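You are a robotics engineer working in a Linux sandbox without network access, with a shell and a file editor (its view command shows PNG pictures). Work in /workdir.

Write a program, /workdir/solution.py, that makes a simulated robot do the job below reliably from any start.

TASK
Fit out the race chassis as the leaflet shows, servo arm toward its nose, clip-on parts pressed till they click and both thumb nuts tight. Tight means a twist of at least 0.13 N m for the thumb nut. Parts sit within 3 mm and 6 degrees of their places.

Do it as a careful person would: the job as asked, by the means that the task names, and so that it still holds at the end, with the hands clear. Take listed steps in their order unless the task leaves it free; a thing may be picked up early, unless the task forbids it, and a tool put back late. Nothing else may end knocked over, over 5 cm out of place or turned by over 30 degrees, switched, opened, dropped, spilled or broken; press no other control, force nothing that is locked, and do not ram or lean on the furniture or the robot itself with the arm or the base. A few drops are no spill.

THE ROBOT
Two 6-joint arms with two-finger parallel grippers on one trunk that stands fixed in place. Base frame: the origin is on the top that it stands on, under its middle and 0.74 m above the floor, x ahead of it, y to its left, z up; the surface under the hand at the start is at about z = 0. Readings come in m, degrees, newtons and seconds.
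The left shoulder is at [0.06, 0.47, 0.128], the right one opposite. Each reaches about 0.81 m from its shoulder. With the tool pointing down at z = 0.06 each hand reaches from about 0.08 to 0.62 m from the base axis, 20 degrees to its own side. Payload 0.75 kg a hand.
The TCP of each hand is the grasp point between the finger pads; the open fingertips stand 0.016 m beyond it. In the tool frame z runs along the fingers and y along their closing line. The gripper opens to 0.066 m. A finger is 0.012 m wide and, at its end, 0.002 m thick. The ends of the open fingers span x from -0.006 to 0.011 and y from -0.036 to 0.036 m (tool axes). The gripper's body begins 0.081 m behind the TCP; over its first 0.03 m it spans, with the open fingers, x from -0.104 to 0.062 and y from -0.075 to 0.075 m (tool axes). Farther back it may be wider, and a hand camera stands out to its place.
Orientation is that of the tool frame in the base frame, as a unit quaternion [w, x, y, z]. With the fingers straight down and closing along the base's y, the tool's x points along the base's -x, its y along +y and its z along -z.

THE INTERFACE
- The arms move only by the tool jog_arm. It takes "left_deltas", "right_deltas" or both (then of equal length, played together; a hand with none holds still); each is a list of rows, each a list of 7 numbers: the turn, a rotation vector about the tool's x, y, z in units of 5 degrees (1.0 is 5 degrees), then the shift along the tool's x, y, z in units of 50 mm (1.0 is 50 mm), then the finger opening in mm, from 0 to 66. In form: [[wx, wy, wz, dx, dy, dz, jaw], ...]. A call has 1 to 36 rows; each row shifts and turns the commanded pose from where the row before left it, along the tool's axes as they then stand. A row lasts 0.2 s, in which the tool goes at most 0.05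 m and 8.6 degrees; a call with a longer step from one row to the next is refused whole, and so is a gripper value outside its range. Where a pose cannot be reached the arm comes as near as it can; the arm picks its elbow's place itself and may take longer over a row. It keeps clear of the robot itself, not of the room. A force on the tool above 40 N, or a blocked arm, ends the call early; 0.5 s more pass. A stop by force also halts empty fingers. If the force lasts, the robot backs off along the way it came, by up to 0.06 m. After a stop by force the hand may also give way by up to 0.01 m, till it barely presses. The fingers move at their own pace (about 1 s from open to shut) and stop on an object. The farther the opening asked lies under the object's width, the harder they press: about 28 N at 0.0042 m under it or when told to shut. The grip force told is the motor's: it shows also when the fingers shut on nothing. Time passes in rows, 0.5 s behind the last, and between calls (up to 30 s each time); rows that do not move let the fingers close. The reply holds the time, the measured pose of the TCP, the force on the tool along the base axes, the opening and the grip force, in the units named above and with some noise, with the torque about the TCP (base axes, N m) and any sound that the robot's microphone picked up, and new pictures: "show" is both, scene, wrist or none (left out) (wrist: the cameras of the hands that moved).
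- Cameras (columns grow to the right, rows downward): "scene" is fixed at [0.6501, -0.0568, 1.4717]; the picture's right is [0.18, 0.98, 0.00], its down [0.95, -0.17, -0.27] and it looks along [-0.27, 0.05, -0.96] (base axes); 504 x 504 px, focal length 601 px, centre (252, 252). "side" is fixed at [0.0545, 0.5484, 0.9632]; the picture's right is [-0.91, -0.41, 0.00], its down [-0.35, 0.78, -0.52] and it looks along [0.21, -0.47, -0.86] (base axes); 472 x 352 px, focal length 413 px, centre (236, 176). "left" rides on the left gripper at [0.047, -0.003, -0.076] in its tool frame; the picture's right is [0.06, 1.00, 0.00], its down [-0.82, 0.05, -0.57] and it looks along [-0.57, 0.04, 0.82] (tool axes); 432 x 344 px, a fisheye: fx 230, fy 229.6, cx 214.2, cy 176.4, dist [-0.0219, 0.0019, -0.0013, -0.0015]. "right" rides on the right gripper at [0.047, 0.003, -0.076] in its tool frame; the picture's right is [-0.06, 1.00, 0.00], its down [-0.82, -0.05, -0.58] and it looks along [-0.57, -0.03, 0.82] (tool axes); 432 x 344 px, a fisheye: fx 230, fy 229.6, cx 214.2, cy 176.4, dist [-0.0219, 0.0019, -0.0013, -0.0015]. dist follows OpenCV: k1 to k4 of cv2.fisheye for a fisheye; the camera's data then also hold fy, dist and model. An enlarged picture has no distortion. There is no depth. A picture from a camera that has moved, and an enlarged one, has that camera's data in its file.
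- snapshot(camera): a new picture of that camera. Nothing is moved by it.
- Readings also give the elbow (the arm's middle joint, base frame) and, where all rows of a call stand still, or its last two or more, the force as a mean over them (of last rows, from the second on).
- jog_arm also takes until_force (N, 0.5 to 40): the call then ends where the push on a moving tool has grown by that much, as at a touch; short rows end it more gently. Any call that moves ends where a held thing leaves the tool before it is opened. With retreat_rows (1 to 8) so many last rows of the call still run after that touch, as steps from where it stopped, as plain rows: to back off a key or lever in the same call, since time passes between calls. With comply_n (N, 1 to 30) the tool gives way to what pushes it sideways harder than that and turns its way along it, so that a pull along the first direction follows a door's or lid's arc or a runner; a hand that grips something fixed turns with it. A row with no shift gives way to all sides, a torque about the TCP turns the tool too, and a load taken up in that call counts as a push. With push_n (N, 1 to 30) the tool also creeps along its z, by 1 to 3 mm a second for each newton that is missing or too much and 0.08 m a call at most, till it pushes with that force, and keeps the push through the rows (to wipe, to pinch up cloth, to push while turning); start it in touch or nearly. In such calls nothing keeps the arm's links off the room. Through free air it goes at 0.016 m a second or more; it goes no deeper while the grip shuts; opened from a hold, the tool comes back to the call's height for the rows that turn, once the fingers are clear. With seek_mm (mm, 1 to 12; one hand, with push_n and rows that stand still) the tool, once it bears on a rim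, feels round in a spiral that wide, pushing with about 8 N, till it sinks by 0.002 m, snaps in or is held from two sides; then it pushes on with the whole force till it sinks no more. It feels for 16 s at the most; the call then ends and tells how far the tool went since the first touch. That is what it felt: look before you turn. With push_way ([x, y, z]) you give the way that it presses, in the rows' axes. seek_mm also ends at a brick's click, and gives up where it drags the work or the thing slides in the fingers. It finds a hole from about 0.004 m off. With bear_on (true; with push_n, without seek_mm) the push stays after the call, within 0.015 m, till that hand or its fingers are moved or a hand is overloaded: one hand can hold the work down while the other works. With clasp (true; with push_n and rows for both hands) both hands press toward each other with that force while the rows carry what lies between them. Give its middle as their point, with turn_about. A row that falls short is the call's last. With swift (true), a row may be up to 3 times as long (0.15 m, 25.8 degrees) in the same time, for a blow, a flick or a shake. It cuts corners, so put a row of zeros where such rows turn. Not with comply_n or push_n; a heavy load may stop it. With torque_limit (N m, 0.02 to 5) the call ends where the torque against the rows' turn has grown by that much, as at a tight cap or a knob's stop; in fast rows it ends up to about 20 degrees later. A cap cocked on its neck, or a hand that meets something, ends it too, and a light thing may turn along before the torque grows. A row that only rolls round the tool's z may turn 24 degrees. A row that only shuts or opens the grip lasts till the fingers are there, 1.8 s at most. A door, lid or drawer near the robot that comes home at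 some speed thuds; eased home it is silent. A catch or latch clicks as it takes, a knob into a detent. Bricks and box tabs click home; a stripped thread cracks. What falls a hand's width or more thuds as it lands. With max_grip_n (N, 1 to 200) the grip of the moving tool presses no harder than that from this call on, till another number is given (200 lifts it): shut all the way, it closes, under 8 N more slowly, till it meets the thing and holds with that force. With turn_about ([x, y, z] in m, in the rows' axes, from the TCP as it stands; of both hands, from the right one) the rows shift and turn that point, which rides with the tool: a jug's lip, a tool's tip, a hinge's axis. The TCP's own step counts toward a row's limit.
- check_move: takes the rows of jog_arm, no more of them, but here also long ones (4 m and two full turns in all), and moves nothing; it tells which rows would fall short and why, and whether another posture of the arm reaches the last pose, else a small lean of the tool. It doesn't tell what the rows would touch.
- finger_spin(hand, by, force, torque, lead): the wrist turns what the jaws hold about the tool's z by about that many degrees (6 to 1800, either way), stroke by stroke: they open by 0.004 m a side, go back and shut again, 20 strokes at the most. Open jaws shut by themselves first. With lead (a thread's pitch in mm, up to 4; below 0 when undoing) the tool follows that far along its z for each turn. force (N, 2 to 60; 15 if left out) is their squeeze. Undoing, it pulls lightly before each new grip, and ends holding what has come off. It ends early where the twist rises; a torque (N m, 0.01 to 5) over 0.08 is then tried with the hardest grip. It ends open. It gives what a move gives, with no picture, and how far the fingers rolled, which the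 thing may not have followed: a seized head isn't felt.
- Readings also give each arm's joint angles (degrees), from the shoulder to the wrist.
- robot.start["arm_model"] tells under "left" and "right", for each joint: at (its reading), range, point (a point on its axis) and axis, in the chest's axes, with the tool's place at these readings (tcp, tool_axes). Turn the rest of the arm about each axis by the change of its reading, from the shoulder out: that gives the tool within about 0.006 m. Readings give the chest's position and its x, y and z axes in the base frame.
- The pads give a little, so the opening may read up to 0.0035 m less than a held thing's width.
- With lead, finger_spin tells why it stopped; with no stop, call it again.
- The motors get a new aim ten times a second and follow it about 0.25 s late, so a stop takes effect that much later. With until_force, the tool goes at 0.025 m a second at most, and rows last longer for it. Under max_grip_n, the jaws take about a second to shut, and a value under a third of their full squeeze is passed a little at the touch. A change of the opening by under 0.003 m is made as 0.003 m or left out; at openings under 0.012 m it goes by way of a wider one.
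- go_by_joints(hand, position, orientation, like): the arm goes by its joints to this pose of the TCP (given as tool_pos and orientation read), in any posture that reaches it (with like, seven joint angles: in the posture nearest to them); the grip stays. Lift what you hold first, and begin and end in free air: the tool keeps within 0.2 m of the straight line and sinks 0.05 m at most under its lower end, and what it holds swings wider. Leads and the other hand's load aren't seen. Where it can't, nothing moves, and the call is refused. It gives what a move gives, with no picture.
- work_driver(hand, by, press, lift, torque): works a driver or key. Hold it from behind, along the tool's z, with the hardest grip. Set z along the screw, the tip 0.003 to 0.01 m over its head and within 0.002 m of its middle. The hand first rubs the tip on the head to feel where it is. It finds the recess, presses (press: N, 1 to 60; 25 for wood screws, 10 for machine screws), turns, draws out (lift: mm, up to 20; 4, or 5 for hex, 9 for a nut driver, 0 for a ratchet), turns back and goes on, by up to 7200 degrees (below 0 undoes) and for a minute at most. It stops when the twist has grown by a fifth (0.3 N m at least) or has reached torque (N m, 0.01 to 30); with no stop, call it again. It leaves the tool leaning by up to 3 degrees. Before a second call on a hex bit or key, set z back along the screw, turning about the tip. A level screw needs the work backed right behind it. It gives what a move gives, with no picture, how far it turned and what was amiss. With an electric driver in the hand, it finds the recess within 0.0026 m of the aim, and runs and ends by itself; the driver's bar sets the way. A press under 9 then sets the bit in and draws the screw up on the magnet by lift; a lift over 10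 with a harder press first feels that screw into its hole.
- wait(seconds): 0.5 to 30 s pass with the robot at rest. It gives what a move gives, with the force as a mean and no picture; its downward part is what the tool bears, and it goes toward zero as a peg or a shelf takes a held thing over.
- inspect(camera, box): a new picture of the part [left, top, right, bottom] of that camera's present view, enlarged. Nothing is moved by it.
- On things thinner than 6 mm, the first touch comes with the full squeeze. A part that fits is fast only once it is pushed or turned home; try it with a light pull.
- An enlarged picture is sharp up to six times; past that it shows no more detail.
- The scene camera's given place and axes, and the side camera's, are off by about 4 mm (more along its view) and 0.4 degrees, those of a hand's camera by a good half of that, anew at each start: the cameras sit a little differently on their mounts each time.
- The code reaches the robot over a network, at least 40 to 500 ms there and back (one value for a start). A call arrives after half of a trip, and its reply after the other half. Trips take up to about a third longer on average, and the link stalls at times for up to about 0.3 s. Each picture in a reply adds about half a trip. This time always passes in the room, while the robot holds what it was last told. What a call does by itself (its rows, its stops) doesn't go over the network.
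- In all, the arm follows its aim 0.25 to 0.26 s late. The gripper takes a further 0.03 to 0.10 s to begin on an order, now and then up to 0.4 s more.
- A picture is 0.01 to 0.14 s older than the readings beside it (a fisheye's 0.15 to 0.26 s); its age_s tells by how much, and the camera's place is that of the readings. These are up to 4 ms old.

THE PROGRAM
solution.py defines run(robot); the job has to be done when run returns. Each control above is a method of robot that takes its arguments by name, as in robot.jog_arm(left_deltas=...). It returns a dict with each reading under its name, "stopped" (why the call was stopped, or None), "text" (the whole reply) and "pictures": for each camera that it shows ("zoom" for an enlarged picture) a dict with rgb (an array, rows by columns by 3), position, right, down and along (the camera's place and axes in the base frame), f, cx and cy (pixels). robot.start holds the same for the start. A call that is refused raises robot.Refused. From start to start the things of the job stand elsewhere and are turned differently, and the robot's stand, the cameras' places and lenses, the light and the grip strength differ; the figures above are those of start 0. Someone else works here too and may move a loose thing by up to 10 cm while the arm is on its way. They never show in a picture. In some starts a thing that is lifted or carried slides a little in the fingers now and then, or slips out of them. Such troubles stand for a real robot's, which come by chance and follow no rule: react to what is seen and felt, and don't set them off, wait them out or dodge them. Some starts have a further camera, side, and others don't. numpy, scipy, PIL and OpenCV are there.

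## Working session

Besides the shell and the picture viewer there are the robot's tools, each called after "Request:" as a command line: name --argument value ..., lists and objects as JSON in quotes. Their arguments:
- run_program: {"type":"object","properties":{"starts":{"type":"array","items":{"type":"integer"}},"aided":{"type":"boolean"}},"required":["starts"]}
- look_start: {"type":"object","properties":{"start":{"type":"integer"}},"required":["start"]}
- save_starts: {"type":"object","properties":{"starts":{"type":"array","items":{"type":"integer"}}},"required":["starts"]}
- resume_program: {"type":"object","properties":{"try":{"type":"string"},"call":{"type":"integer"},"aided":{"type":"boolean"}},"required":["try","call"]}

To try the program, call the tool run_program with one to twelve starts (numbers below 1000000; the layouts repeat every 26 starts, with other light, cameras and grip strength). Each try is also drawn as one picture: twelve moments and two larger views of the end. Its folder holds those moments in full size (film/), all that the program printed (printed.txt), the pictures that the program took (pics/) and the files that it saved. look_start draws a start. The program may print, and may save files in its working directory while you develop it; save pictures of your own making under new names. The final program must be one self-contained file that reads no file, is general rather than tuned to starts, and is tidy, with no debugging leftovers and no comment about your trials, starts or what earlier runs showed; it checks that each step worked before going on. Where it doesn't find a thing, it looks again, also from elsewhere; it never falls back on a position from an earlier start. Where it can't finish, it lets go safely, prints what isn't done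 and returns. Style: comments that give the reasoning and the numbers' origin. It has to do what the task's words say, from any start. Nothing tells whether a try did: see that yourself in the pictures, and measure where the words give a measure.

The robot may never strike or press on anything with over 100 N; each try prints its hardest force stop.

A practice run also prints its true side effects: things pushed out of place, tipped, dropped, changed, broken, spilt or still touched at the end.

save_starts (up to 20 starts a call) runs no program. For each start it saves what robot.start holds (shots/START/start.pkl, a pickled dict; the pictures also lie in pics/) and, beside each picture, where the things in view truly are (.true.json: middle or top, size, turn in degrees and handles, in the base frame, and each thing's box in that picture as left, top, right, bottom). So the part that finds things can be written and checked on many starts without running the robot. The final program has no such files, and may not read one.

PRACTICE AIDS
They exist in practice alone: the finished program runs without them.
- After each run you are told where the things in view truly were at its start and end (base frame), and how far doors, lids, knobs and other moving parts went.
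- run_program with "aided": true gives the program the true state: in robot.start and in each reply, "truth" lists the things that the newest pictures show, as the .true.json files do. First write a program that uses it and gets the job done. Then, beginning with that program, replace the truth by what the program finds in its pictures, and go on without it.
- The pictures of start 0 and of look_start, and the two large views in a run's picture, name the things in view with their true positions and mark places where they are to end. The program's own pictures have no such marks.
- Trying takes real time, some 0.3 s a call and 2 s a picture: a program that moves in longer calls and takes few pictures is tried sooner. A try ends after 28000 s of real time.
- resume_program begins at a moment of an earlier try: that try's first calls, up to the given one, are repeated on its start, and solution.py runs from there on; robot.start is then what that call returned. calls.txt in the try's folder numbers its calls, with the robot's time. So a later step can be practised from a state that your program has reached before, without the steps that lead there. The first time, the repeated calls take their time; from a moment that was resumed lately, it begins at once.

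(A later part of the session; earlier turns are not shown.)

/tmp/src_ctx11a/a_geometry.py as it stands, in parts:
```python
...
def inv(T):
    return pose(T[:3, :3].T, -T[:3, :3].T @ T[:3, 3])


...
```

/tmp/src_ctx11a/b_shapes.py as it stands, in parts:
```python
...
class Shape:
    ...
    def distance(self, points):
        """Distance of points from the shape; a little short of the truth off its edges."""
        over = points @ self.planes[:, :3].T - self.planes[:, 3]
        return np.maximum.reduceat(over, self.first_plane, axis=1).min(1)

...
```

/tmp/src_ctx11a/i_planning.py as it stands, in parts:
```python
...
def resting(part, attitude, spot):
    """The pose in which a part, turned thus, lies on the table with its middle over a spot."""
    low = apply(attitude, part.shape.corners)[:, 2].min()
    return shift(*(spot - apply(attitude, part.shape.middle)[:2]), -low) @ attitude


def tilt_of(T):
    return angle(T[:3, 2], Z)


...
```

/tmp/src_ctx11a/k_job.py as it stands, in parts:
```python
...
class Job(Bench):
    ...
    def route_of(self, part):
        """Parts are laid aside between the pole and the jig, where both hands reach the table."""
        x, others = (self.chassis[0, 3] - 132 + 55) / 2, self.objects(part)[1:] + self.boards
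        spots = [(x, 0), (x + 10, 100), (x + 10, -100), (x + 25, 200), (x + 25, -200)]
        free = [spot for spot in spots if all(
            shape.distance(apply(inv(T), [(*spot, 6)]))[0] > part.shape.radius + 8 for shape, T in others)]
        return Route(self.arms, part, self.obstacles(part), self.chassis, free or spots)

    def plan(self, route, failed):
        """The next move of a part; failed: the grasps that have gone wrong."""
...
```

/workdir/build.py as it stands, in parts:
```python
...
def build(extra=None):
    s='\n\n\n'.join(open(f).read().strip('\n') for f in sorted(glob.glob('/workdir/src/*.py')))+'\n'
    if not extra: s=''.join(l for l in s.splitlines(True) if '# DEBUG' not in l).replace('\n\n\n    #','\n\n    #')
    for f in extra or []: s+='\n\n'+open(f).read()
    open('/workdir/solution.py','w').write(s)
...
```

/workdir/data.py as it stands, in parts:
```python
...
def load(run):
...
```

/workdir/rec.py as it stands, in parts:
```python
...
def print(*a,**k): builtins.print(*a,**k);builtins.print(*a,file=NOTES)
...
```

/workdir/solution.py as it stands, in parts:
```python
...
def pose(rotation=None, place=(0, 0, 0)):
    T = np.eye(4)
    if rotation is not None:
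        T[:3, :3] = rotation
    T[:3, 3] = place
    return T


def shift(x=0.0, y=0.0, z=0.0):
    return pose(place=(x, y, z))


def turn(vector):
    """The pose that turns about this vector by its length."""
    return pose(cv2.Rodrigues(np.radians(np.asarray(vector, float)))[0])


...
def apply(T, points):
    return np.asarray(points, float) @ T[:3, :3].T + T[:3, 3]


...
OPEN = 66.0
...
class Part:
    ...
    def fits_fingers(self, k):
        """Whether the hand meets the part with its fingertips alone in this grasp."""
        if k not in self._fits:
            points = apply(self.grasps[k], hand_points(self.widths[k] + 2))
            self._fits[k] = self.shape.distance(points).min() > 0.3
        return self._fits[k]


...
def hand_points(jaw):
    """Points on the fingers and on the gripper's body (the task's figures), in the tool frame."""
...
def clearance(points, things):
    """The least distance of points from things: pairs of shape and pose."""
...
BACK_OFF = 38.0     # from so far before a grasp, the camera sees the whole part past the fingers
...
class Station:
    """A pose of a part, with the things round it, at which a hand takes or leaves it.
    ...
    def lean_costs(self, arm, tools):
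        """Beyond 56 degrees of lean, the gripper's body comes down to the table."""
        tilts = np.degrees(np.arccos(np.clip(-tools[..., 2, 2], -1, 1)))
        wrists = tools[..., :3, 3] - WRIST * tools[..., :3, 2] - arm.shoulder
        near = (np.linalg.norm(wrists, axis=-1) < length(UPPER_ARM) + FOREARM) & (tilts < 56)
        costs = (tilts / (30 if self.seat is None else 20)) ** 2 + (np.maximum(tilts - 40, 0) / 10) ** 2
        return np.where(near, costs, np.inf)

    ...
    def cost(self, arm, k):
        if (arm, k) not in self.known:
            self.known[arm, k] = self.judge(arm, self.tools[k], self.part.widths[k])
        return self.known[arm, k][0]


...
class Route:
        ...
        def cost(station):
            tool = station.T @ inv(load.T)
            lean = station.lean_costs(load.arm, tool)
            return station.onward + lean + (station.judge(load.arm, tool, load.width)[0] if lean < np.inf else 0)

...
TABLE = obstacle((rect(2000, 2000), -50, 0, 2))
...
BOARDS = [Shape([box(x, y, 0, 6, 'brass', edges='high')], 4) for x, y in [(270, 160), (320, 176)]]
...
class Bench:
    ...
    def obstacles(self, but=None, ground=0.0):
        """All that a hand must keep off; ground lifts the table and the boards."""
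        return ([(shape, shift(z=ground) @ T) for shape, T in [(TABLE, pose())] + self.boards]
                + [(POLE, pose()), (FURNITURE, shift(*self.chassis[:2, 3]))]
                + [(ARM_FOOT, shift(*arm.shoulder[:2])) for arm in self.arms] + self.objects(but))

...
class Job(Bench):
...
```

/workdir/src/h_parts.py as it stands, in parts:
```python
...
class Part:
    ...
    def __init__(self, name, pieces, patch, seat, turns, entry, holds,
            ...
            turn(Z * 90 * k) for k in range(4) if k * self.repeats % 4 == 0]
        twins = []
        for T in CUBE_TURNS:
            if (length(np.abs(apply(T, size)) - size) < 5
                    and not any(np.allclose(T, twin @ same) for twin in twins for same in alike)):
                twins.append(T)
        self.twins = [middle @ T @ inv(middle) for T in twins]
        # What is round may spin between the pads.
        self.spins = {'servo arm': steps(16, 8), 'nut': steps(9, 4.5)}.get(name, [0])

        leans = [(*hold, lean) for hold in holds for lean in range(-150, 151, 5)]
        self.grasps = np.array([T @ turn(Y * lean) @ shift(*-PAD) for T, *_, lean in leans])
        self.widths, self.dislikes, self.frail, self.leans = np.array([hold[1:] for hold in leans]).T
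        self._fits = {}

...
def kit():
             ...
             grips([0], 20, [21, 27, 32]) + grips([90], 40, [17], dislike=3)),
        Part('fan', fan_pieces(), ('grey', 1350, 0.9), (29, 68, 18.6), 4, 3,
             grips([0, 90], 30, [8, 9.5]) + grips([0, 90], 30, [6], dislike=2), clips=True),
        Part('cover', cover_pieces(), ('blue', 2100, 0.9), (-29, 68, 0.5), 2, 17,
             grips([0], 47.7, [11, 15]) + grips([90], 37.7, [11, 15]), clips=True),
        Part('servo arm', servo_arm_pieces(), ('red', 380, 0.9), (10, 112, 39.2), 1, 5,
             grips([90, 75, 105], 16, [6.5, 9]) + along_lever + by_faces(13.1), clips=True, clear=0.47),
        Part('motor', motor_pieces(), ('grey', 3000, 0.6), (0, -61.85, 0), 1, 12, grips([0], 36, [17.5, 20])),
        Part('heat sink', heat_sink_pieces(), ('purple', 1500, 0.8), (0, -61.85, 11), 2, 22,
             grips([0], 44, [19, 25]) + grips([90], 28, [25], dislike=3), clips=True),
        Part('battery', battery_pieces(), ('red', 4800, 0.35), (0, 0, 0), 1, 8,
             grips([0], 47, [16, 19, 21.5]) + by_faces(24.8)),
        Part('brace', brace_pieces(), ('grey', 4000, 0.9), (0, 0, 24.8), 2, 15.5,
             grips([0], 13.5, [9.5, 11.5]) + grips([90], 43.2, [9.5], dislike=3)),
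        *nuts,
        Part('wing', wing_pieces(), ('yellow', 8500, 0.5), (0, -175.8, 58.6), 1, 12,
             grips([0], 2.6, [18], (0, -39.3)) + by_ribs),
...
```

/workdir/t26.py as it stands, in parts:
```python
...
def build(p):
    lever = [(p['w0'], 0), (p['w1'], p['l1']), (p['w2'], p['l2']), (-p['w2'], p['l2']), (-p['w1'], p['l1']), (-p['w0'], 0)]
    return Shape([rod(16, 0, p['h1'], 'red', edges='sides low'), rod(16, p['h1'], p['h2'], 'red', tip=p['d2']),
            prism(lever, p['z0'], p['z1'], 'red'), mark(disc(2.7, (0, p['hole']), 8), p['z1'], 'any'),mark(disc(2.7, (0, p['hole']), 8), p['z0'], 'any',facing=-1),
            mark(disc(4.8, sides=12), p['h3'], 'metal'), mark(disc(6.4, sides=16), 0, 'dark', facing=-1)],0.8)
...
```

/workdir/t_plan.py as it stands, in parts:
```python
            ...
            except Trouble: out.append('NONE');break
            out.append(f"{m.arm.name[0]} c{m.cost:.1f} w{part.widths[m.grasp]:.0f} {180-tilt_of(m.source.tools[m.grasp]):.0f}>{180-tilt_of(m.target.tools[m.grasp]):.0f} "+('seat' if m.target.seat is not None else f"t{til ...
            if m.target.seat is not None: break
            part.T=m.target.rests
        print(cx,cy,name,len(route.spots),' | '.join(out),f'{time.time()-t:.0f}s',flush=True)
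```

```bash
cd /workdir; cat src/f_arm.py; cat src/c_models.py
```

```text
# ----------------------------------------------------------------------------
# The arms
# ----------------------------------------------------------------------------

# Lengths of the links, from robot.start["arm_model"].
UPPER_ARM, FOREARM, WRIST = np.array([59.55, 0, 300]), 300.0, 199.8
# The joints' ranges less a margin. The elbow keeps 25 degrees away from full stretch, because
# nearer to it the robot follows its rows badly.
JOINTS_LOW = np.array([-165, -98, 36, -110, 8, -168])
JOINTS_HIGH = np.array([165, 66, 170, 110, 122, 168])
# Torque for each degree that a joint trails its aim (N m), from pressing on the table.
JOINT_STIFFNESS = np.radians([43, 265, 227, 10.4, 37, 10.4])
OPEN = 66.0
TIP = np.array([0, 0, 16.0])
# At this height of the TCP a held part passes 20 mm over the chassis' rear tower.
TRAVEL_HEIGHT = 170.0


class Stopped(Exception):
    """A move ended before its last row."""


def upright(yaw):
    """The tool's turn with the fingers straight down; at yaw 0 the camera is on the robot's side."""
    return turn(Z * yaw) @ turn(Y * 180)


class Arm:
    """One arm. Its readings differ from the true joints by offsets that are found by sight."""

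    def __init__(self, robot, name, sounds):
        self.robot, self.name, self.side = robot, name, -1 if name == 'left' else 1
        start = robot.start
        self.shoulder = 1000 * np.add(start['arm_model'][name]['point'][1], start['chest position'])
        self.offsets = np.zeros(6)
        self.lens = start['pictures'][name]
        self.mount = inv(self.read_pose(start)) @ camera_pose(self.lens)
        self.told_mount = self.mount.copy()
        self.take_in(start)
        self.aim, self.jaw, self.in_step = self.reading.copy(), OPEN, False
        self.trim, self.sounds = np.zeros((2, 6)), sounds

    # Kinematics

    def chain(self, q):
        """The tool's pose, and a point on each joint's axis with the axis itself."""
        T, points, axes = shift(*self.shoulder), [], []
        spin = Z * self.side
        links = [(0, 0, 0), (0, 0, 0), UPPER_ARM, (0, 0, FOREARM), (0, 0, 0), (0, 0, 0)]
        for link, axis, degrees in zip(links, [spin, Y, Y, spin, Y, spin], q):
            T = T @ shift(*link) @ turn(axis * degrees)
            points.append(T[:3, 3])
            axes.append(T[:3, :3] @ axis)
        return T @ shift(z=WRIST), np.array(points), np.array(axes)

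    def place(self, q):
        return self.chain(q)[0]

    def rates(self, q, point=(0, 0, 0)):
        """Turn and shift of a point of the tool for one degree of each joint."""
        T, points, axes = self.chain(q)
        return np.c_[axes, np.cross(axes, apply(T, point) - points) * math.radians(1)].T

    def solve(self, T, slack=0.0):
        """The joints, elbow up, that give this pose; None if it is out of reach."""
        x, y, z = apply(T, (0, 0, -WRIST)) - self.shoulder
        reach, upper = math.hypot(x, y, z), length(UPPER_ARM)
        bend = (reach ** 2 - upper ** 2 - FOREARM ** 2) / (2 * upper * FOREARM)
        # With the wrist right over the shoulder, the waist could stand any way.
        if abs(bend) >= 1 or math.hypot(x, y) < 60 - 3 * slack:
            return None
        kink = math.degrees(math.atan2(UPPER_ARM[0], UPPER_ARM[2]))
        rise = math.acos((reach ** 2 + upper ** 2 - FOREARM ** 2) / (2 * reach * upper))
        waist = math.degrees(math.atan2(y, x))
        shoulder = math.degrees(math.atan2(math.hypot(x, y), z) - rise) - kink
        elbow = math.degrees(math.acos(bend)) + kink
        W = inv(turn(Z * waist) @ turn(Y * (shoulder + elbow))) @ T
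        roll, pitch, twist = np.degrees([math.atan2(W[1, 2], W[0, 2]), math.acos(min(W[2, 2], 1)),
                                         math.atan2(W[2, 1], -W[2, 0])])
        q = np.array([waist * self.side, shoulder, elbow, roll * self.side, pitch, twist * self.side])
        return q if (q > JOINTS_LOW - slack).all() and (q < JOINTS_HIGH + slack).all() else None

    # Readings

    def read_pose(self, reply):
        w, x, y, z = reply[self.name + '_orientation']
        return pose(Rotation.from_quat([x, y, z, w]).as_matrix(),
                    np.multiply(reply[self.name + '_tool_pos'], 1000))

    def take_in(self, reply):
        # The joints are told to 0.1 degree only; the tool's pose gives the next digit.
        q = np.delete(reply[self.name + '_joint angles'], 2)
        J = self.rates(q) / 0.04
        error = gap(self.read_pose(reply), self.place(q)) / 0.04
        self.reading = q + np.linalg.solve(J.T @ J + np.eye(6) / 0.04 ** 2, J.T @ error)
        self.width, self.squeeze = 1000 * reply[self.name + '_gripper_width'], reply[self.name + '_grip_force']
        self.reply = reply  # DEBUG

    @property
    def joints(self):
        return self.reading + self.offsets

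    @property
    def tool(self):
        return self.place(self.joints)

    @property
    def eye(self):
        return self.tool @ self.mount

    # Sight

    def zoom(self, point, size):
        """An enlarged picture of about size mm round a point."""
        lens, local = self.lens, apply(inv(self.eye), point)
        off_axis = math.radians(angle(local, Z))
        off_axis *= np.polyval([*lens['dist'][::-1], 1], off_axis ** 2)
        pixel = (lens['cx'], lens['cy']) + lens['f'] * off_axis * unit(local[:2])
        height, width = lens['rgb'].shape[:2]
        half = np.clip(lens['f'] * math.atan2(size / 2, length(local)), width / 12, height / 2)
        pixel = np.clip(pixel, half, (width - half, height - half))
        reply = self.robot.inspect(camera=self.name, box=[int(v) for v in (*pixel - half, *pixel + half)])
        return Picture(reply['pictures']['zoom'], self.eye)

    def viewpoint(self, point, distance, yaw, slant):
        """The tool pose that shows a point in the clear, just ahead of the open fingers.

        The line of sight runs slant degrees from straight down, toward the heading yaw.
        """
        sight = turn(Y * -16)[:3, 2]
        T = upright(yaw) @ turn(Y * (16 - slant))
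        return shift(*(point - apply(T, self.mount[:3, 3] + sight * distance))) @ T

    # Moves

    def call(self, control, **arguments):
        reply = getattr(self.robot, control)(**arguments)
        self.take_in(reply)
        self.sounds += re.findall('snap|pop', reply.get('heard') or '')
        return reply

    def idle_aim(self):
        """The aim at which the joints carry the arm and no more; at any other, they creep."""
        return self.reading + self.lead(self.joints).mean(0)

    def lose_step(self, why):
        """After a stop the robot holds the arm where it is, and counts further rows from there."""
        self.aim, self.in_step = self.idle_aim(), False
        raise Stopped(why)

    def set_aim(self, aim):
        """A short step by the joints. It is more exact than a row, and rows add up from it."""
        T = self.place(aim)
        x, y, z, w = Rotation.from_matrix(T[:3, :3]).as_quat()
        try:
            reply = self.call('go_by_joints', hand=self.name, position=(T[:3, 3] / 1000).tolist(),
                              orientation=[float(v) for v in (w, x, y, z)],
                              like=np.insert(aim, 2, 0).tolist())
        except self.robot.Refused:
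            return self.play([aim], hold=1)
        self.aim, self.in_step = aim, True
        if reply['stopped']:
            self.lose_step(reply['stopped'])

    def play(self, aims, jaw=None, hold=0, **options):
        """Leads the aim through these joint readings, in rows that jog_arm takes."""
        self.jaw = self.jaw if jaw is None else float(np.clip(jaw, 0, OPEN))
        steps, q, T = [], self.aim, self.place(self.aim)
        pending = list(aims)
        pending += (pending[-1:] or [q]) * hold
        while pending:
            T_next = self.place(pending[0])
            step = inv(T) @ T_next
            if length(step[:3, 3]) > 49 or length(turn_of(step)) > 8.5:
                pending.insert(0, (q + pending[0]) / 2)
                continue
            q, T = pending.pop(0), T_next
            steps.append((q, [*(turn_of(step) / 5), *(step[:3, 3] / 50), self.jaw]))
        for first in range(0, len(steps), 36):
            batch = steps[first:first + 36]
            rows = [[float(v) for v in row] for _, row in batch]
            reply = self.call('jog_arm', **{self.name + '_deltas': rows}, **options)
            self.aim = batch[-1][0].copy()
            if reply['stopped'] or 'out of reach' in reply['text']:
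                self.lose_step(reply['stopped'] or 'out of reach')

    def lead(self, q):
        """How far the aim has to lie from joints that are falling (row 0) or rising (row 1).

        Measured by rocking each joint: the shoulder's sag and friction grow with the reach.
        """
        reach = length(apply(self.place(q), (0, 0, -WRIST))[:2] - self.shoulder[:2])
        sag = np.array([0, 0.06 - 0.0031 * reach, -0.3, 0, 0, 0])
        friction = np.array([0.15, 0.35 + 0.0019 * reach, 0.38, 0.15, 0.19, 0.1])
        return np.array([sag - friction, sag + friction]) + self.trim

    def aim_for(self, q, q_before):
        """The aim that brings the joints from q_before to q against their friction."""
        rising = (1 + np.clip((q - q_before) / 0.05, -1, 1)) / 2
        low, high = self.lead(q)
        return q - self.offsets + low + (high - low) * rising

    def learn_lead(self, asked):
        """Notes how far each joint that was asked to move, in free air, trails its aim."""
        surplus = self.aim - self.reading - self.lead(self.joints)
        if self.reading[2] < JOINTS_LOW[2] + 2:
            return
        if np.abs(surplus).min(0).max() > 2:
            # That is more than friction: the robot's command isn't what it is taken to be.
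            self.lose_step('the arm fell behind')
        surplus = np.clip(surplus, -0.6, 0.6)
        for j in np.flatnonzero(np.abs(asked) > 0.05):
            k = int(asked[j] > 0)
            self.trim[k, j] += 0.4 * surplus[k, j]
            self.trim[1 - k, j] += 0.15 * surplus[k, j]

    def follow(self, path, jaw=None, hold=1, free=True):
        path = [self.joints] + path
        # The way that each joint goes is judged over the last few rows.
        aims = [self.aim_for(q, path[max(0, k - 3)]) for k, q in enumerate(path[1:])]
        # The robot may leave out steps of under half a degree; a brief roll makes it take them.
        self.play(aims[:-1] + [aims[-1] + (0, 0, 0, 0, 0, 1.2), aims[-1]], jaw, hold)
        if free:
            self.learn_lead(path[-1] - path[max(0, len(path) - 5)])

    def line(self, T, start=None, pace=12.0):
        """Joints along the straight line to T, at most pace mm or half as many degrees apart."""
        start = self.tool if start is None else start
        step = gap(T, start)
        count = math.ceil(max(length(step[3:]), 2 * length(step[:3]), 0.1) / pace)
        path = [self.solve(nudge(start, step * k / count, start[:3, 3]), slack=10)
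                for k in range(1, count + 1)]
        if any(q is None for q in path):
            raise Stopped('out of reach')
        return path

    def glide(self, T, pace=12.0, jaw=None, hold=1, free=True):
        """Moves the tool along a straight line to T."""
        self.follow(self.line(T, pace=pace), jaw, hold, free)

    def settle(self, T, point=TIP, within=0.5, tries=8):
        """Works off what friction has left of the way to T, judged at a point of the tool."""
        trim = self.trim.copy()
        for _ in range(tries):
            error = gap(T, self.tool, point)
            if length(error[3:5]) < within and abs(error[5]) < 2.5 * within and length(error[:3]) < 0.7:
                return
            if length(error[3:]) > 8 or length(error[:3]) > 4:
                self.glide(T)
            else:
                q, before = self.line(T)[-1], self.joints
                self.set_aim(self.aim_for(q, before))
                self.learn_lead(q - before)
        if length(gap(T, self.tool, point)[3:]) > 2:
            # Something is in the way, and what seemed to be friction was contact.
            self.trim = trim

    def raised(self, T, height, pivot=(0, 0, 0), elbow=0):
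        """T lifted to this height; where the elbow would have to stretch, the tool leans outward."""
        T = shift(z=max(0.0, height - T[2, 3])) @ T
        axis = np.cross(unit((T[:3, 3] - self.shoulder) * (1, 1, 0)), Z)
        for lean in itertools.chain(range(0, 50, 2), range(-2, -30, -2)):
            leaning = nudge(T, np.r_[axis * lean, 0, 0, 0], apply(T, pivot))
            q = self.solve(leaning)
            if q is not None and q[2] > elbow:
                return leaning
        raise Stopped('out of reach')

    def lift(self, height):
        self.glide(self.raised(self.tool, self.tool[2, 3] + height), pace=6, free=False)

    def standing(self, tip, roll):
        """The tool as upright as the reach allows, its tips at a point and its last joint at roll."""
        bearing = math.degrees(math.atan2(*(tip - self.shoulder)[1::-1]))
        for lean in range(50):
            T = shift(*tip) @ upright(bearing) @ turn(Y * -lean) @ shift(*-TIP)
            if self.solve(T) is not None:
                return T @ turn(Z * roll)
        return shift(*tip)

    def sweep(self, T, height):
        """Joints that lead across to above T, at about this height."""
        start = self.joints
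        way = self.solve(self.raised(T, height)) - start
        count = math.ceil(np.abs(way / (3, 3, 4, 5, 5, 7)).max()) + 2
        path = [start + way * (1 - math.cos(math.pi * k / count)) / 2 for k in range(1, count + 1)]
        # Joints that turn evenly may let the tool dip on the way.
        return [q if self.place(q)[2, 3] > height - 10
                else self.solve(self.raised(self.place(q), height - 10)) for q in path]

    def travel(self, T, jaw=None, height=TRAVEL_HEIGHT):
        """Goes up to a safe height, across, and straight down to T."""
        if self.tool[2, 3] < height - 10:
            self.glide(self.raised(self.tool, height), pace=20, hold=0, free=False)
        if not self.in_step:
            self.ease()
        self.follow(self.sweep(T, height), jaw, hold=2)
        if T[2, 3] < height - 0.1:
            self.glide(T, pace=15, hold=2)

    def yield_to(self, q, force, point):
        """How far the joints give when a point of the tool presses with this force (N, base axes)."""
        torque = self.rates(q, point)[3:].T @ force / math.radians(1) / 1000
        return torque / JOINT_STIFFNESS

    def sinking_aim(self, q):
        """The aim at which a tool that comes from above stops at these joints."""
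        return self.aim_for(q, self.solve(shift(z=4) @ self.place(q), slack=20))

    def press(self, T, force, point, pace=3.0):
        """Moves on to T, and there builds up a downward force at a point of the tool.

        The aims allow for each joint's give, so that the push has no sideways part.
        """
        path = [self.joints] + self.line(T, pace=pace)
        aims = [self.aim_for(q, path[0]) for q in path[1:]]
        aims[-1] = self.sinking_aim(path[-1])
        give, steps = self.yield_to(path[-1], -Z * force, point), math.ceil(force / 4)
        self.play(aims + [aims[-1] + give * (k + 1) / steps for k in range(steps)], hold=1)

    def ease(self, bearing=False):
        """Takes the load off the joints, so that the hand neither creeps nor springs when it lets go.

        bearing: their friction still leans downward, since a slight pull would undo a clip.
        """
        self.set_aim(self.sinking_aim(self.joints) if bearing else self.idle_aim())

    def roll(self, to, **options):
        """Turns the last joint alone, in one call; upward is clockwise from above."""
        twists = np.linspace(self.aim[5], to * self.side - self.offsets[5], 37)[1:]
        self.play([np.r_[self.aim[:5], twist] for twist in twists], **options)

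    def set_jaw(self, jaw, limit=200):
        self.play([self.aim], jaw, hold=2, max_grip_n=limit)
# ----------------------------------------------------------------------------
# The kit. All sizes were measured in enlarged hand-camera pictures, to about 0.2 mm.
# The chassis frame has its origin on the plate, in the middle of the battery's pocket, with
# y toward the nose and z up. Each part is drawn in these axes as it sits in the leaflet.
# ----------------------------------------------------------------------------

OUTLINE = 'ends sides outline'

# The way the colour (red, green, blue) changes on leaving a face of each kind.
LEAVING = {
    'any': (0, 0, 0), 'metal': (0, 0, 0), 'dark': (1, 1, 1), 'white': (-1, -1, -1),
    'plate': (-1, 0, 0), 'red': (-1, 1, 0), 'green': (3, -4, 1), 'blue': (1, 0, -1),
    'yellow': (0, -1, 1), 'purple': (-1, 2, -1), 'orange': (-1, 0, 1), 'brass': (-1, 0, 1),
}


def pocket(x, y, height, at):
    """A frame of four walls, 3 thick, with a lead-in on the inner top edge."""
    walls = []
    for s in (1, -1):
        def section(middle, half):
            return [(middle + s * (half - inward), z) for inward, z in
                    [(0, 0), (0, height), (1.35, height), (3, height - 1.1), (3, 0)]]
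        walls.append(prism(section(at[1], y / 2), at[0] - x / 2, at[0] + x / 2, 'dark', 0, OUTLINE))
        walls.append(prism(section(at[0], x / 2), at[1] - y / 2 + 3, at[1] + y / 2 - 3, 'dark', 1,
                           'sides outline'))
    return walls


def chassis_pieces():
    half = [(23.5, -142), (47.3, -82.3), (67.85, -18.8), (67.85, 18.9), (53.9, 93.2), (19, 135)]
    pieces = [prism(half + [(-x, y) for x, y in half[::-1]], -2.5, 0, 'plate', edges='high')]
    pieces += pocket(103, 54, 8, (0, 0)) + pocket(31, 41, 6, (-29, 68))
    pieces += pocket(44, 47, 6, (29, 68)) + pocket(47, 27, 12, (0, 112))
    for s in (1, -1):
        stud, peg = (60 * s, 0), (16 * s, -175.8)
        cradle = [(6.8, 0), (12.4, 4.5), (17.3, 10.5), (22.3, 10.5), (22.3, 0)]
        pieces += [
            rod(10.7, 0, 24.6, 'any', stud),
            rod(4.85, 24.6, 38.95, 'any', stud, edges='sides'),
            rod(4.85, 38.95, 39.95, 'any', stud, edges='sides high', tip=2.8),
            rod(5.3, 58.6, 67.8, 'any', peg, edges='sides'),
            rod(5.3, 67.8, 70.1, 'any', peg, edges='sides high', tip=3.3),
            prism([(-61.85 + s * y, z) for y, z in cradle], -15, 15, 'any', axis=0),
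            prism([(s * x, z) for x, z in [(26.5, 0), (26.5, 3.6), (27.85, 11.6), (27.9, 0)]],
                  -77, -46.7, 'any', axis=1),
        ]
        # Wheels, shocks and wishbones only count as being in the way.
        pieces += [
            prism(disc(86, (152, 23), 12), 87 * s, 118 * s, 'any', 0, ''),
            prism(disc(92, (-133, 25), 12), 77 * s, 124 * s, 'any', 0, ''),
            box(66, 34, -4, 26, 'any', (53 * s, 155), edges=''),
            box(60, 34, -4, 28, 'any', (48 * s, -133), edges=''),
            Solid(ring(rect(18, 18, at=(55 * s, 167)), 5), ring(rect(16, 16, at=(29 * s, 167)), 66),
                  'any', edges=''),
            Solid(ring(rect(18, 18, at=(55 * s, -151)), 5), ring(rect(16, 16, at=(29 * s, -151)), 72),
                  'any', edges=''),
        ]
    return pieces + [
        box(47.8, 33.8, 55.6, 58.6, 'dark', (0, -180.7), 0.5),                  # the wing's plate
        box(35.7, 39.8, 0, 47.6, 'dark', (0, -119.8), 1.8),                     # gearbox
        box(33.5, 41.3, 0, 29.5, 'dark', (0, 154.8), 1.7),                      # bulkhead
        prism([(-11, 20), (11, 20), (38, 71), (-38, 71)], -143.8, -139.8, 'dark', 1),
        prism([(-10, 20), (10, 20), (39, 62.4), (-39, 62.4)], 156.1, 160.1, 'dark', 1),
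        rod(51.5, -38, -30.8, 'any', (-95.9, 27), axis=0),                      # spur gear
        box(78, 22, -3, 8, 'any', (0, 186), edges=''),                          # bumper
        box(264, 360, -26, -17, 'any', (0, 10), edges=''),                      # the jig
    ]


def controller_pieces():
    rim = [box(3, 37, 18.6, 21.4, 'metal', (17 * s, 0)) for s in (1, -1)]
    rim += [box(31, 3, 18.6, 21.4, 'metal', (0, 17 * s)) for s in (1, -1)]
    stripes = [mark(rect(28.2, 1.26, at=(0, 3.02 * k)), 18.6, 'dark') for k in range(-4, 5)]
    return [box(37, 40, 0, 7.7, 'dark', rounding=0.3),
            box(37, 40, 7.7, 18.6, 'metal', rounding=0.3)] + rim + stripes


def receiver_pieces():
    sockets = [mark(rect(3.3, 3.35, at=(5 * k, -14)), 16, 'any') for k in (-1.5, -0.5, 0.5, 1.5)]
    return [box(24, 34, 0, 16, 'green', rounding=1.2, edges=OUTLINE)] + sockets


def servo_pieces():
    return [box(40, 20, 0, 36.5, 'dark', rounding=1),
            box(40.2, 20.2, 10.2, 25.4, 'purple', edges='ends'),
            box(54.2, 18, 26.5, 28.8, 'dark', rounding=0.5),
            rod(15, 36.5, 39.2, 'any', (10, 0)),
            rod(5.9, 39.2, 42.8, 'brass', (10, 0), edges='sides low'),
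            rod(5.9, 42.8, 44, 'brass', (10, 0), edges='sides high', tip=4.5),
            mark(rect(18.2, 17.2, at=(-9.1, 0)), 36.5, 'purple')]


def fan_pieces():
    screws = [mark(disc(2.2, (12 * a, 12 * b), 8), 10.9, 'any') for a in (1, -1) for b in (1, -1)]
    return [prism(rect(30, 30, 2), 0, 10.9, 'dark'), mark(disc(27.45), 10.9, 'dark'),
            mark(disc(10), 10.8, 'white')] + screws


def cover_pieces():
    return [box(37.7, 47.7, 0, 20.6, 'blue', rounding=1), mark(rect(32.5, 42.5), 0, 'any', facing=-1)]


def servo_arm_pieces():
    lever = [(5.8, 0), (3.15, 21.85), (0, 24), (-3.15, 21.85), (-5.8, 0)]
    return [rod(16, 0, 12.2, 'red', edges='sides low'), rod(16, 12.2, 13.1, 'red', tip=14),
            prism(lever, 7.2, 11, 'red'), mark(disc(2.7, (0, 19.6), 8), 11, 'any'),
            mark(disc(4.8, sides=12), 13.2, 'metal'), mark(disc(6.4, sides=16), 0, 'dark', facing=-1)]


def motor_pieces():
    def band(low, high, colour, diameter=36, edges='ends sides'):
        return rod(diameter, low, high, colour, (0, 18), 0, edges)
    rings = [band(x - 0.5, x + 0.5, 'any', 36.1, 'ends') for x in (-15.2, -12.1, 12.1, 15.2)]
    return [band(-26.1, -19.9, 'metal'), band(-19.9, 19.5, 'dark', edges='sides'),
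            band(19.5, 26.3, 'orange'), band(-38.3, -30.9, 'brass', 13.6)] + rings


def heat_sink_pieces():
    pieces = []
    for k in range(-4, 5):
        y = k * 41.9 / 8
        if abs(k) == 4:
            pieces.append(box(28, 2.1, 0, 32, 'purple', (0, y)))
        else:
            pieces.append(box(28, 2.1, 7 + math.sqrt(20 ** 2 - y * y), 32, 'purple', (0, y), edges='high'))
    for a, b in itertools.pairwise(np.radians(np.linspace(0, 180, 11))):
        arch = [(r * math.cos(t), 7 + r * math.sin(t)) for r, t in [(18.6, a), (18.6, b), (21, b), (21, a)]]
        pieces.append(prism(arch, -14, 14, 'purple', 0, 'ends outline'))
    return pieces


def battery_pieces():
    terminals = [mark(disc(5, (43.2, 15.7 * s), 12), 24.8, 'any') for s in (1, -1)]
    return [box(96, 47, 0, 24.8, 'red', rounding=1.7, edges=OUTLINE),
            mark(rect(76.4, 39, at=(-0.4, 0)), 24.8, 'white')] + terminals


def brace_pieces():
    holes = [mark(disc(6.4, (60 * s, 0), 12), 3.4, 'any') for s in (1, -1)]
    return [prism(rect(140, 18, 4.7), 0, 3.4, 'dark', edges=OUTLINE),
            box(43.2, 13.5, 2.4, 15.2, 'dark', rounding=1, edges='high sides')] + holes


def nut_pieces():
    rib = [(8.7, -1.05, 0), (9.42, -0.45, 0), (9.42, 0.45, 0), (8.7, 1.05, 0)]
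    ribs = [apply(turn(Z * 22.5 * k), rib)[:, :2] for k in range(16)]
    rim, hole = np.concatenate(ribs), disc(5.45, sides=16)
    return ([rod(17.5, 1.9, 13, 'green', edges=''), rod(14, 0, 1.9, 'green', edges='low sides')]
            + [prism(outline, 1.9, 13, 'green', edges=OUTLINE) for outline in ribs]
            + [mark(rim, 13, 'green'), mark(rim, 1.9, 'any', facing=-1),
               mark(hole, 13, 'dark'), mark(hole, 0, 'dark', facing=-1)])


def wing_pieces():
    front, rear = 13.6, -40.6
    side = [(front, 0), (front, 12.9), (-8.7, 26.9), (rear, 26.7), (rear, 11.3), (-26.5, 0)]
    walls = [([(front, 0), (front, 2.2), (-26.5, 2.2), (-26.5, 0)], 'outline sides'),
             ([(front, 0), (front, 12), (front - 2.6, 12), (front - 2.6, 0)], 'sides'),
             ([(-26.5, 0), (-26.5, 2.2), (rear, 13.5), (rear, 11.3)], 'outline sides'),
             ([(rear, 11.3), (rear, 25), (rear + 2.6, 25), (rear + 2.6, 11.3)], 'sides')]
    pieces = [prism(section, -74, 74, 'yellow', 0, edges) for section, edges in walls]
    for s in (1, -1):
        pieces += [prism(side, 74 * s, 77 * s, 'yellow', 0), prism(side, 43 * s, 46 * s, 'yellow', 0),
                   mark(disc(6.4, (16 * s, 0), 12), 2.2, 'any')]
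    return pieces


def clamp_pieces():
    holes = [mark(disc(5.6, (16 * s, 0), 16), 0, 'dark', facing=-1) for s in (1, -1)]
    return [prism(rect(52, 16, 3), 0, 14, 'blue')] + holes


def finger_pieces(jaw):
    """The fingers in the tool frame: wedges that lean in toward their thin tips at z = 16."""
    pieces = []
    for s in (1, -1):
        def section(z, back, front, inner, outer):
            near, far = s * (jaw / 2 + inner), s * (jaw / 2 + outer)
            return ring([(back, near), (front, near), (front, far), (back, far)], z)
        tip, waist = section(16, -5.5, 4.5, 0, 1.2), section(-20, -19, 11.5, 3.5, 17.3)
        knuckle, root = section(-38, -31, 27, 5, 26), section(-81, -28, 22, 5, 28)
        pieces += [Solid(tip, waist, 'dark', edges='low sides outline'),
                   Solid(waist, knuckle, 'dark', edges=''), Solid(knuckle, root, 'dark', edges='')]
    return pieces
```

```bash
cd /workdir; export OMP_NUM_THREADS=1 OPENBLAS_NUM_THREADS=1; cat > t41.py <<'E'
import sys,time,pickle,numpy as np,build,glob
build.build(['rec.py']);exec(open('solution.py').read())
S=pickle.load(open('states/050_start93_586.pkl','rb'))
class F:
    start=S['start'];Refused=KeyError
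J=Job(F());J.note=lambda *a:None
for a,s in zip(J.arms,S['arms']): a.__dict__.update(s)
J.chassis,J.boards=S['chassis'],[(BOARDS[k],T) for k,T in S['boards']]
for p,s in zip(J.parts,S['parts']): p.__dict__.update(s)
part=J.parts[10];print(part.name,part.T,part.last_seen,J.chassis[:3,3])
part.T=shift(497.6,240.6,3-6.5+13)@turn(X*180)
ground = clearance(apply(part.T, part.shape.corners), [(TABLE, pose())] + J.boards);print(ground)
things=J.obstacles(part, ground if abs(ground) < 4 else 0)
src=Station(part,part.T,things)
for arm in J.arms:
    lc=src.lean_costs(arm,src.tools);ks=np.flatnonzero(np.isfinite(lc));print(arm.name,len(ks))
    rows=[]
    for k in ks:
        if not part.fits_fingers(k): continue
        tool=src.tools[k];c=src.cost(arm,k)
        rooms=[clearance(apply(tool,hand_points(part.widths[k]+7)),[t]) for t in things]
        hover=apply(tool @ shift(z=-BACK_OFF), hand_points(OPEN));hv=[clearance(np.r_[hover, hover + 25 * Z, hover + 50 * Z],[t]) for t in things]
        rows.append((c+lc[k],k,part.leans[k],min(rooms),int(np.argmin(rooms)),min(hv),int(np.argmin(hv))))
    print(len(rows))
    for r in sorted(rows)[:15]: print(np.round(r,1))
E
python t41.py
```

```text
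nut None [497.55 240.65   4.64] [319.77  36.89  28.23]
-3.5000000000000018
left 456
456
[ 107.   734.  -140.    -0.2    0.     0.9    7. ]
[ 110.2  735.  -135.    -1.1    0.     3.6    7. ]
[ 112.1 1153.   125.    -0.6    0.     7.1    4. ]
[112.4 911.  135.   -1.7   4.    1.    7. ]
[ 113.1  795.  -140.    -2.2    0.     0.9    7. ]
[114.6 972.  135.   -2.4   0.    1.    7. ]
[ 114.7  733.  -145.    -2.7    4.     0.2    7. ]
[ 117.1  794.  -145.    -3.2    4.     0.2    7. ]
[ 117.5  796.  -135.    -3.1    0.     3.6    7. ]
[ 118.8 1214.   125.    -2.6    0.     7.3    4. ]
[ 126.3 2867.  -150.    -6.1    7.   -10.     7. ]
[ 126.4 2806.  -150.    -6.1    7.    -9.6    7. ]
[ 132.5  979.  -135.    -6.     4.     5.8    4. ]
[ 133.  1154.   130.    -5.9    4.     6.3    4. ]
[ 133.9 2744.   150.    -6.5    4.    -5.8    7. ]
right 0
0
```

```bash
cd /workdir; export OMP_NUM_THREADS=1 OPENBLAS_NUM_THREADS=1; cat > t42.py <<'E'
"""t42.py MODE N [names]: planner legs for parts moved about the bench. MODE: up, side, over"""
import sys,time,pickle,numpy as np,build,glob
for _f in sorted(glob.glob('/workdir/src/*.py')): exec(compile(open(_f).read(),_f,'exec'))
S=pickle.load(open('states/050_start93_586.pkl','rb'))
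class F:
    start=S['start'];Refused=KeyError
J=Job(F());J.note=lambda *a:None
mode,N=sys.argv[1],int(sys.argv[2]);names=sys.argv[3].split(',') if len(sys.argv)>3 else [p.name for p in J.parts]
only=[int(v) for v in sys.argv[4].split(',')] if len(sys.argv)>4 else None
RIGHT={'motor','heat sink','battery','brace','wing'}
LAY=[(375,-15),(325,-115),(325,-15),(325,-15),(375,-115),(375,35),(375,-65),(325,35),(325,85),(375,85)]
bad=0
for n in only or range(N):
    rng=np.random.default_rng(n)
    cx,cy=LAY[rng.integers(len(LAY))];name=names[n%len(names)]
    J.chassis=shift(cx,cy+9,28);J.boards=[(BOARDS[1],shift(cx+10,cy+325)),(BOARDS[0],shift(cx+10,cy-300))]
    k=[p.name for p in J.parts].index(name);part=J.parts[k]
    for i,p in enumerate(J.parts): p.seat=p.seats[0] if i<k else None;p.T=None
    side=-1 if name in RIGHT else 1
    while True:
        att={'up':pose(),'side':turn(Y*90)@turn(Z*-12) if name=='servo arm' else part.sides[rng.integers(len(part.sides))],'over':turn(X*180)}[mode]
        att=turn(Z*rng.uniform(0,360))@att
        a=rng.uniform(0,6.28);xy=np.array([cx+10+rng.uniform(-130,130),cy+9+side*rng.uniform(245,390)])+rng.uniform(50,100)*np.array([np.cos(a),np.sin(a)])
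        T=resting(part,att,xy);pts=apply(T,part.shape.corners)
        on=[b.distance(apply(inv(B),pts*(1,1,0)+(0,0,3)))<0 for b,B in J.boards];on=np.any(on,0)
        if on.any() and not on.all(): continue
        if on.all(): T=shift(z=6)@T;pts=pts+(0,0,6)
        rel=pts[:,:2]-(cx,cy+9)
        if ((rel[:,0]>180)&(rel[:,1]>-215)&(rel[:,1]<230)).any(): continue
        if clearance(np.r_[pts,pts*(1,1,0)+(0,0,8)],J.obstacles(part)[3:])>8: break
    part.T=T;out=[];t=time.time();ok=False
    for leg in range(6):
        route=J.route_of(part)
        try: m=J.plan(route,[])
        except Trouble: out.append('NONE');break
        out.append(f"{m.arm.name[0]} c{m.cost:.0f} w{part.widths[m.grasp]:.0f} {180-tilt_of(m.source.tools[m.grasp]):.0f}>{180-tilt_of(m.target.tools[m.grasp]):.0f} "+('seat' if m.target.seat is not None else f"t{tilt_of(m.target.T):.0f}"))
        if m.target.seat is not None: ok=True;break
        part.T=m.target.rests
    bad+=not ok
    if not ok or mode!='up' or only: print(n,'OK ' if ok else 'BAD',cx,cy,name,np.round(xy-(cx,cy+9)),' | '.join(out),f'{time.time()-t:.0f}s',flush=True)
print('bad',bad,'of',N)
E
time timeout 550 python t42.py up 280
```

```text
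bad 0 of 280
real	1m32.166s
user	1m31.759s
sys	0m0.371s
```

```bash
cd /workdir; export OMP_NUM_THREADS=1 OPENBLAS_NUM_THREADS=1; time timeout 570 python t42.py over 28
```

```text
0 OK  325 85 speed controller [ 75. 350.] l c18 w40 45>45 t90 | l c8 w40 30>40 t20 | l c0 w37 0>0 seat 8s
1 BAD 375 -115 receiver [-186.  331.] NONE 11s
2 OK  325 85 servo [ 42. 383.] l c18 w20 50>40 t90 | r c8 w20 35>35 t20 | l c0 w20 0>0 seat 9s
3 BAD 325 85 fan [108. 320.] NONE 12s
4 OK  325 35 cover [-31. 323.] l c17 w38 45>45 t90 | l c8 w38 35>35 t20 | l c0 w38 0>0 seat 8s
5 OK  375 -65 servo arm [-115.  246.] l c22 w16 35>55 t90 | l c8 w16 40>30 t20 | l c0 w16 0>0 seat 36s
6 OK  375 -115 motor [ -78. -328.] r c18 w36 45>45 t90 | l c9 w36 35>35 t20 | r c1 w36 0>0 seat 9s
7 OK  375 85 heat sink [  20. -350.] r c18 w44 50>40 t90 | l c8 w44 35>35 t20 | l c1 w44 5>5 seat 11s
8 OK  325 35 battery [  56. -308.] r c19 w47 45>45 t90 | l c10 w47 35>35 t20 | l c2 w47 0>0 seat 38s
9 BAD 375 -115 brace [  46. -306.] NONE 3s
10 BAD 325 35 nut [-54. 269.] NONE 42s
11 BAD 325 -115 nut [-190.  209.] NONE 48s
12 OK  375 -65 wing [  -0. -290.] r c27 w3 35>55 t90 | l c11 w3 35>35 t20 | r c0 w3 0>0 seat 11s
13 OK  325 85 clamp [ 22. 333.] l c23 w52 45>45 t90 | r c9 w52 30>40 t20 | r c0 w52 5>5 seat 20s
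14 OK  325 -115 speed controller [ 81. 264.] l c19 w37 50>40 t90 | l c9 w37 25>45 t20 | r c0 w37 5>5 seat 10s
15 BAD 375 85 receiver [ 45. 383.] NONE 10s
16 OK  375 35 servo [ 13. 364.] l c17 w20 45>45 t90 | r c8 w20 35>35 t20 | l c0 w20 0>0 seat 6s
17 BAD 325 35 fan [-89. 252.] NONE 16s
18 OK  325 85 cover [-113.  462.] l c18 w48 40>50 t90 | l c8 w48 30>40 t20 | l c0 w38 0>0 seat 9s
19 OK  375 35 servo arm [-117.  375.] l c22 w16 35>55 t90 | r c8 w16 40>30 t20 | l c0 w16 0>0 seat 49s
20 OK  325 85 motor [  55. -267.] r c22 w36 40>50 t90 | r c9 w36 30>40 t20 | l c1 w36 0>0 seat 34s
21 OK  325 -15 heat sink [-122. -432.] r c18 w44 40>50 t90 | l c8 w44 35>35 t20 | r c0 w44 0>0 seat 10s
22 OK  325 35 battery [  74. -316.] r c19 w47 45>45 t90 | l c10 w47 35>35 t20 | l c2 w47 0>0 seat 35s
23 BAD 375 -15 brace [ 178. -413.] NONE 9s
24 BAD 325 -15 nut [-58. 291.] NONE 45s
25 BAD 375 35 nut [-12. 304.] NONE 47s
26 BAD 325 85 wing [  21. -293.] NONE 8s
real	9m30.020s
user	9m26.994s
sys	0m1.474s
```

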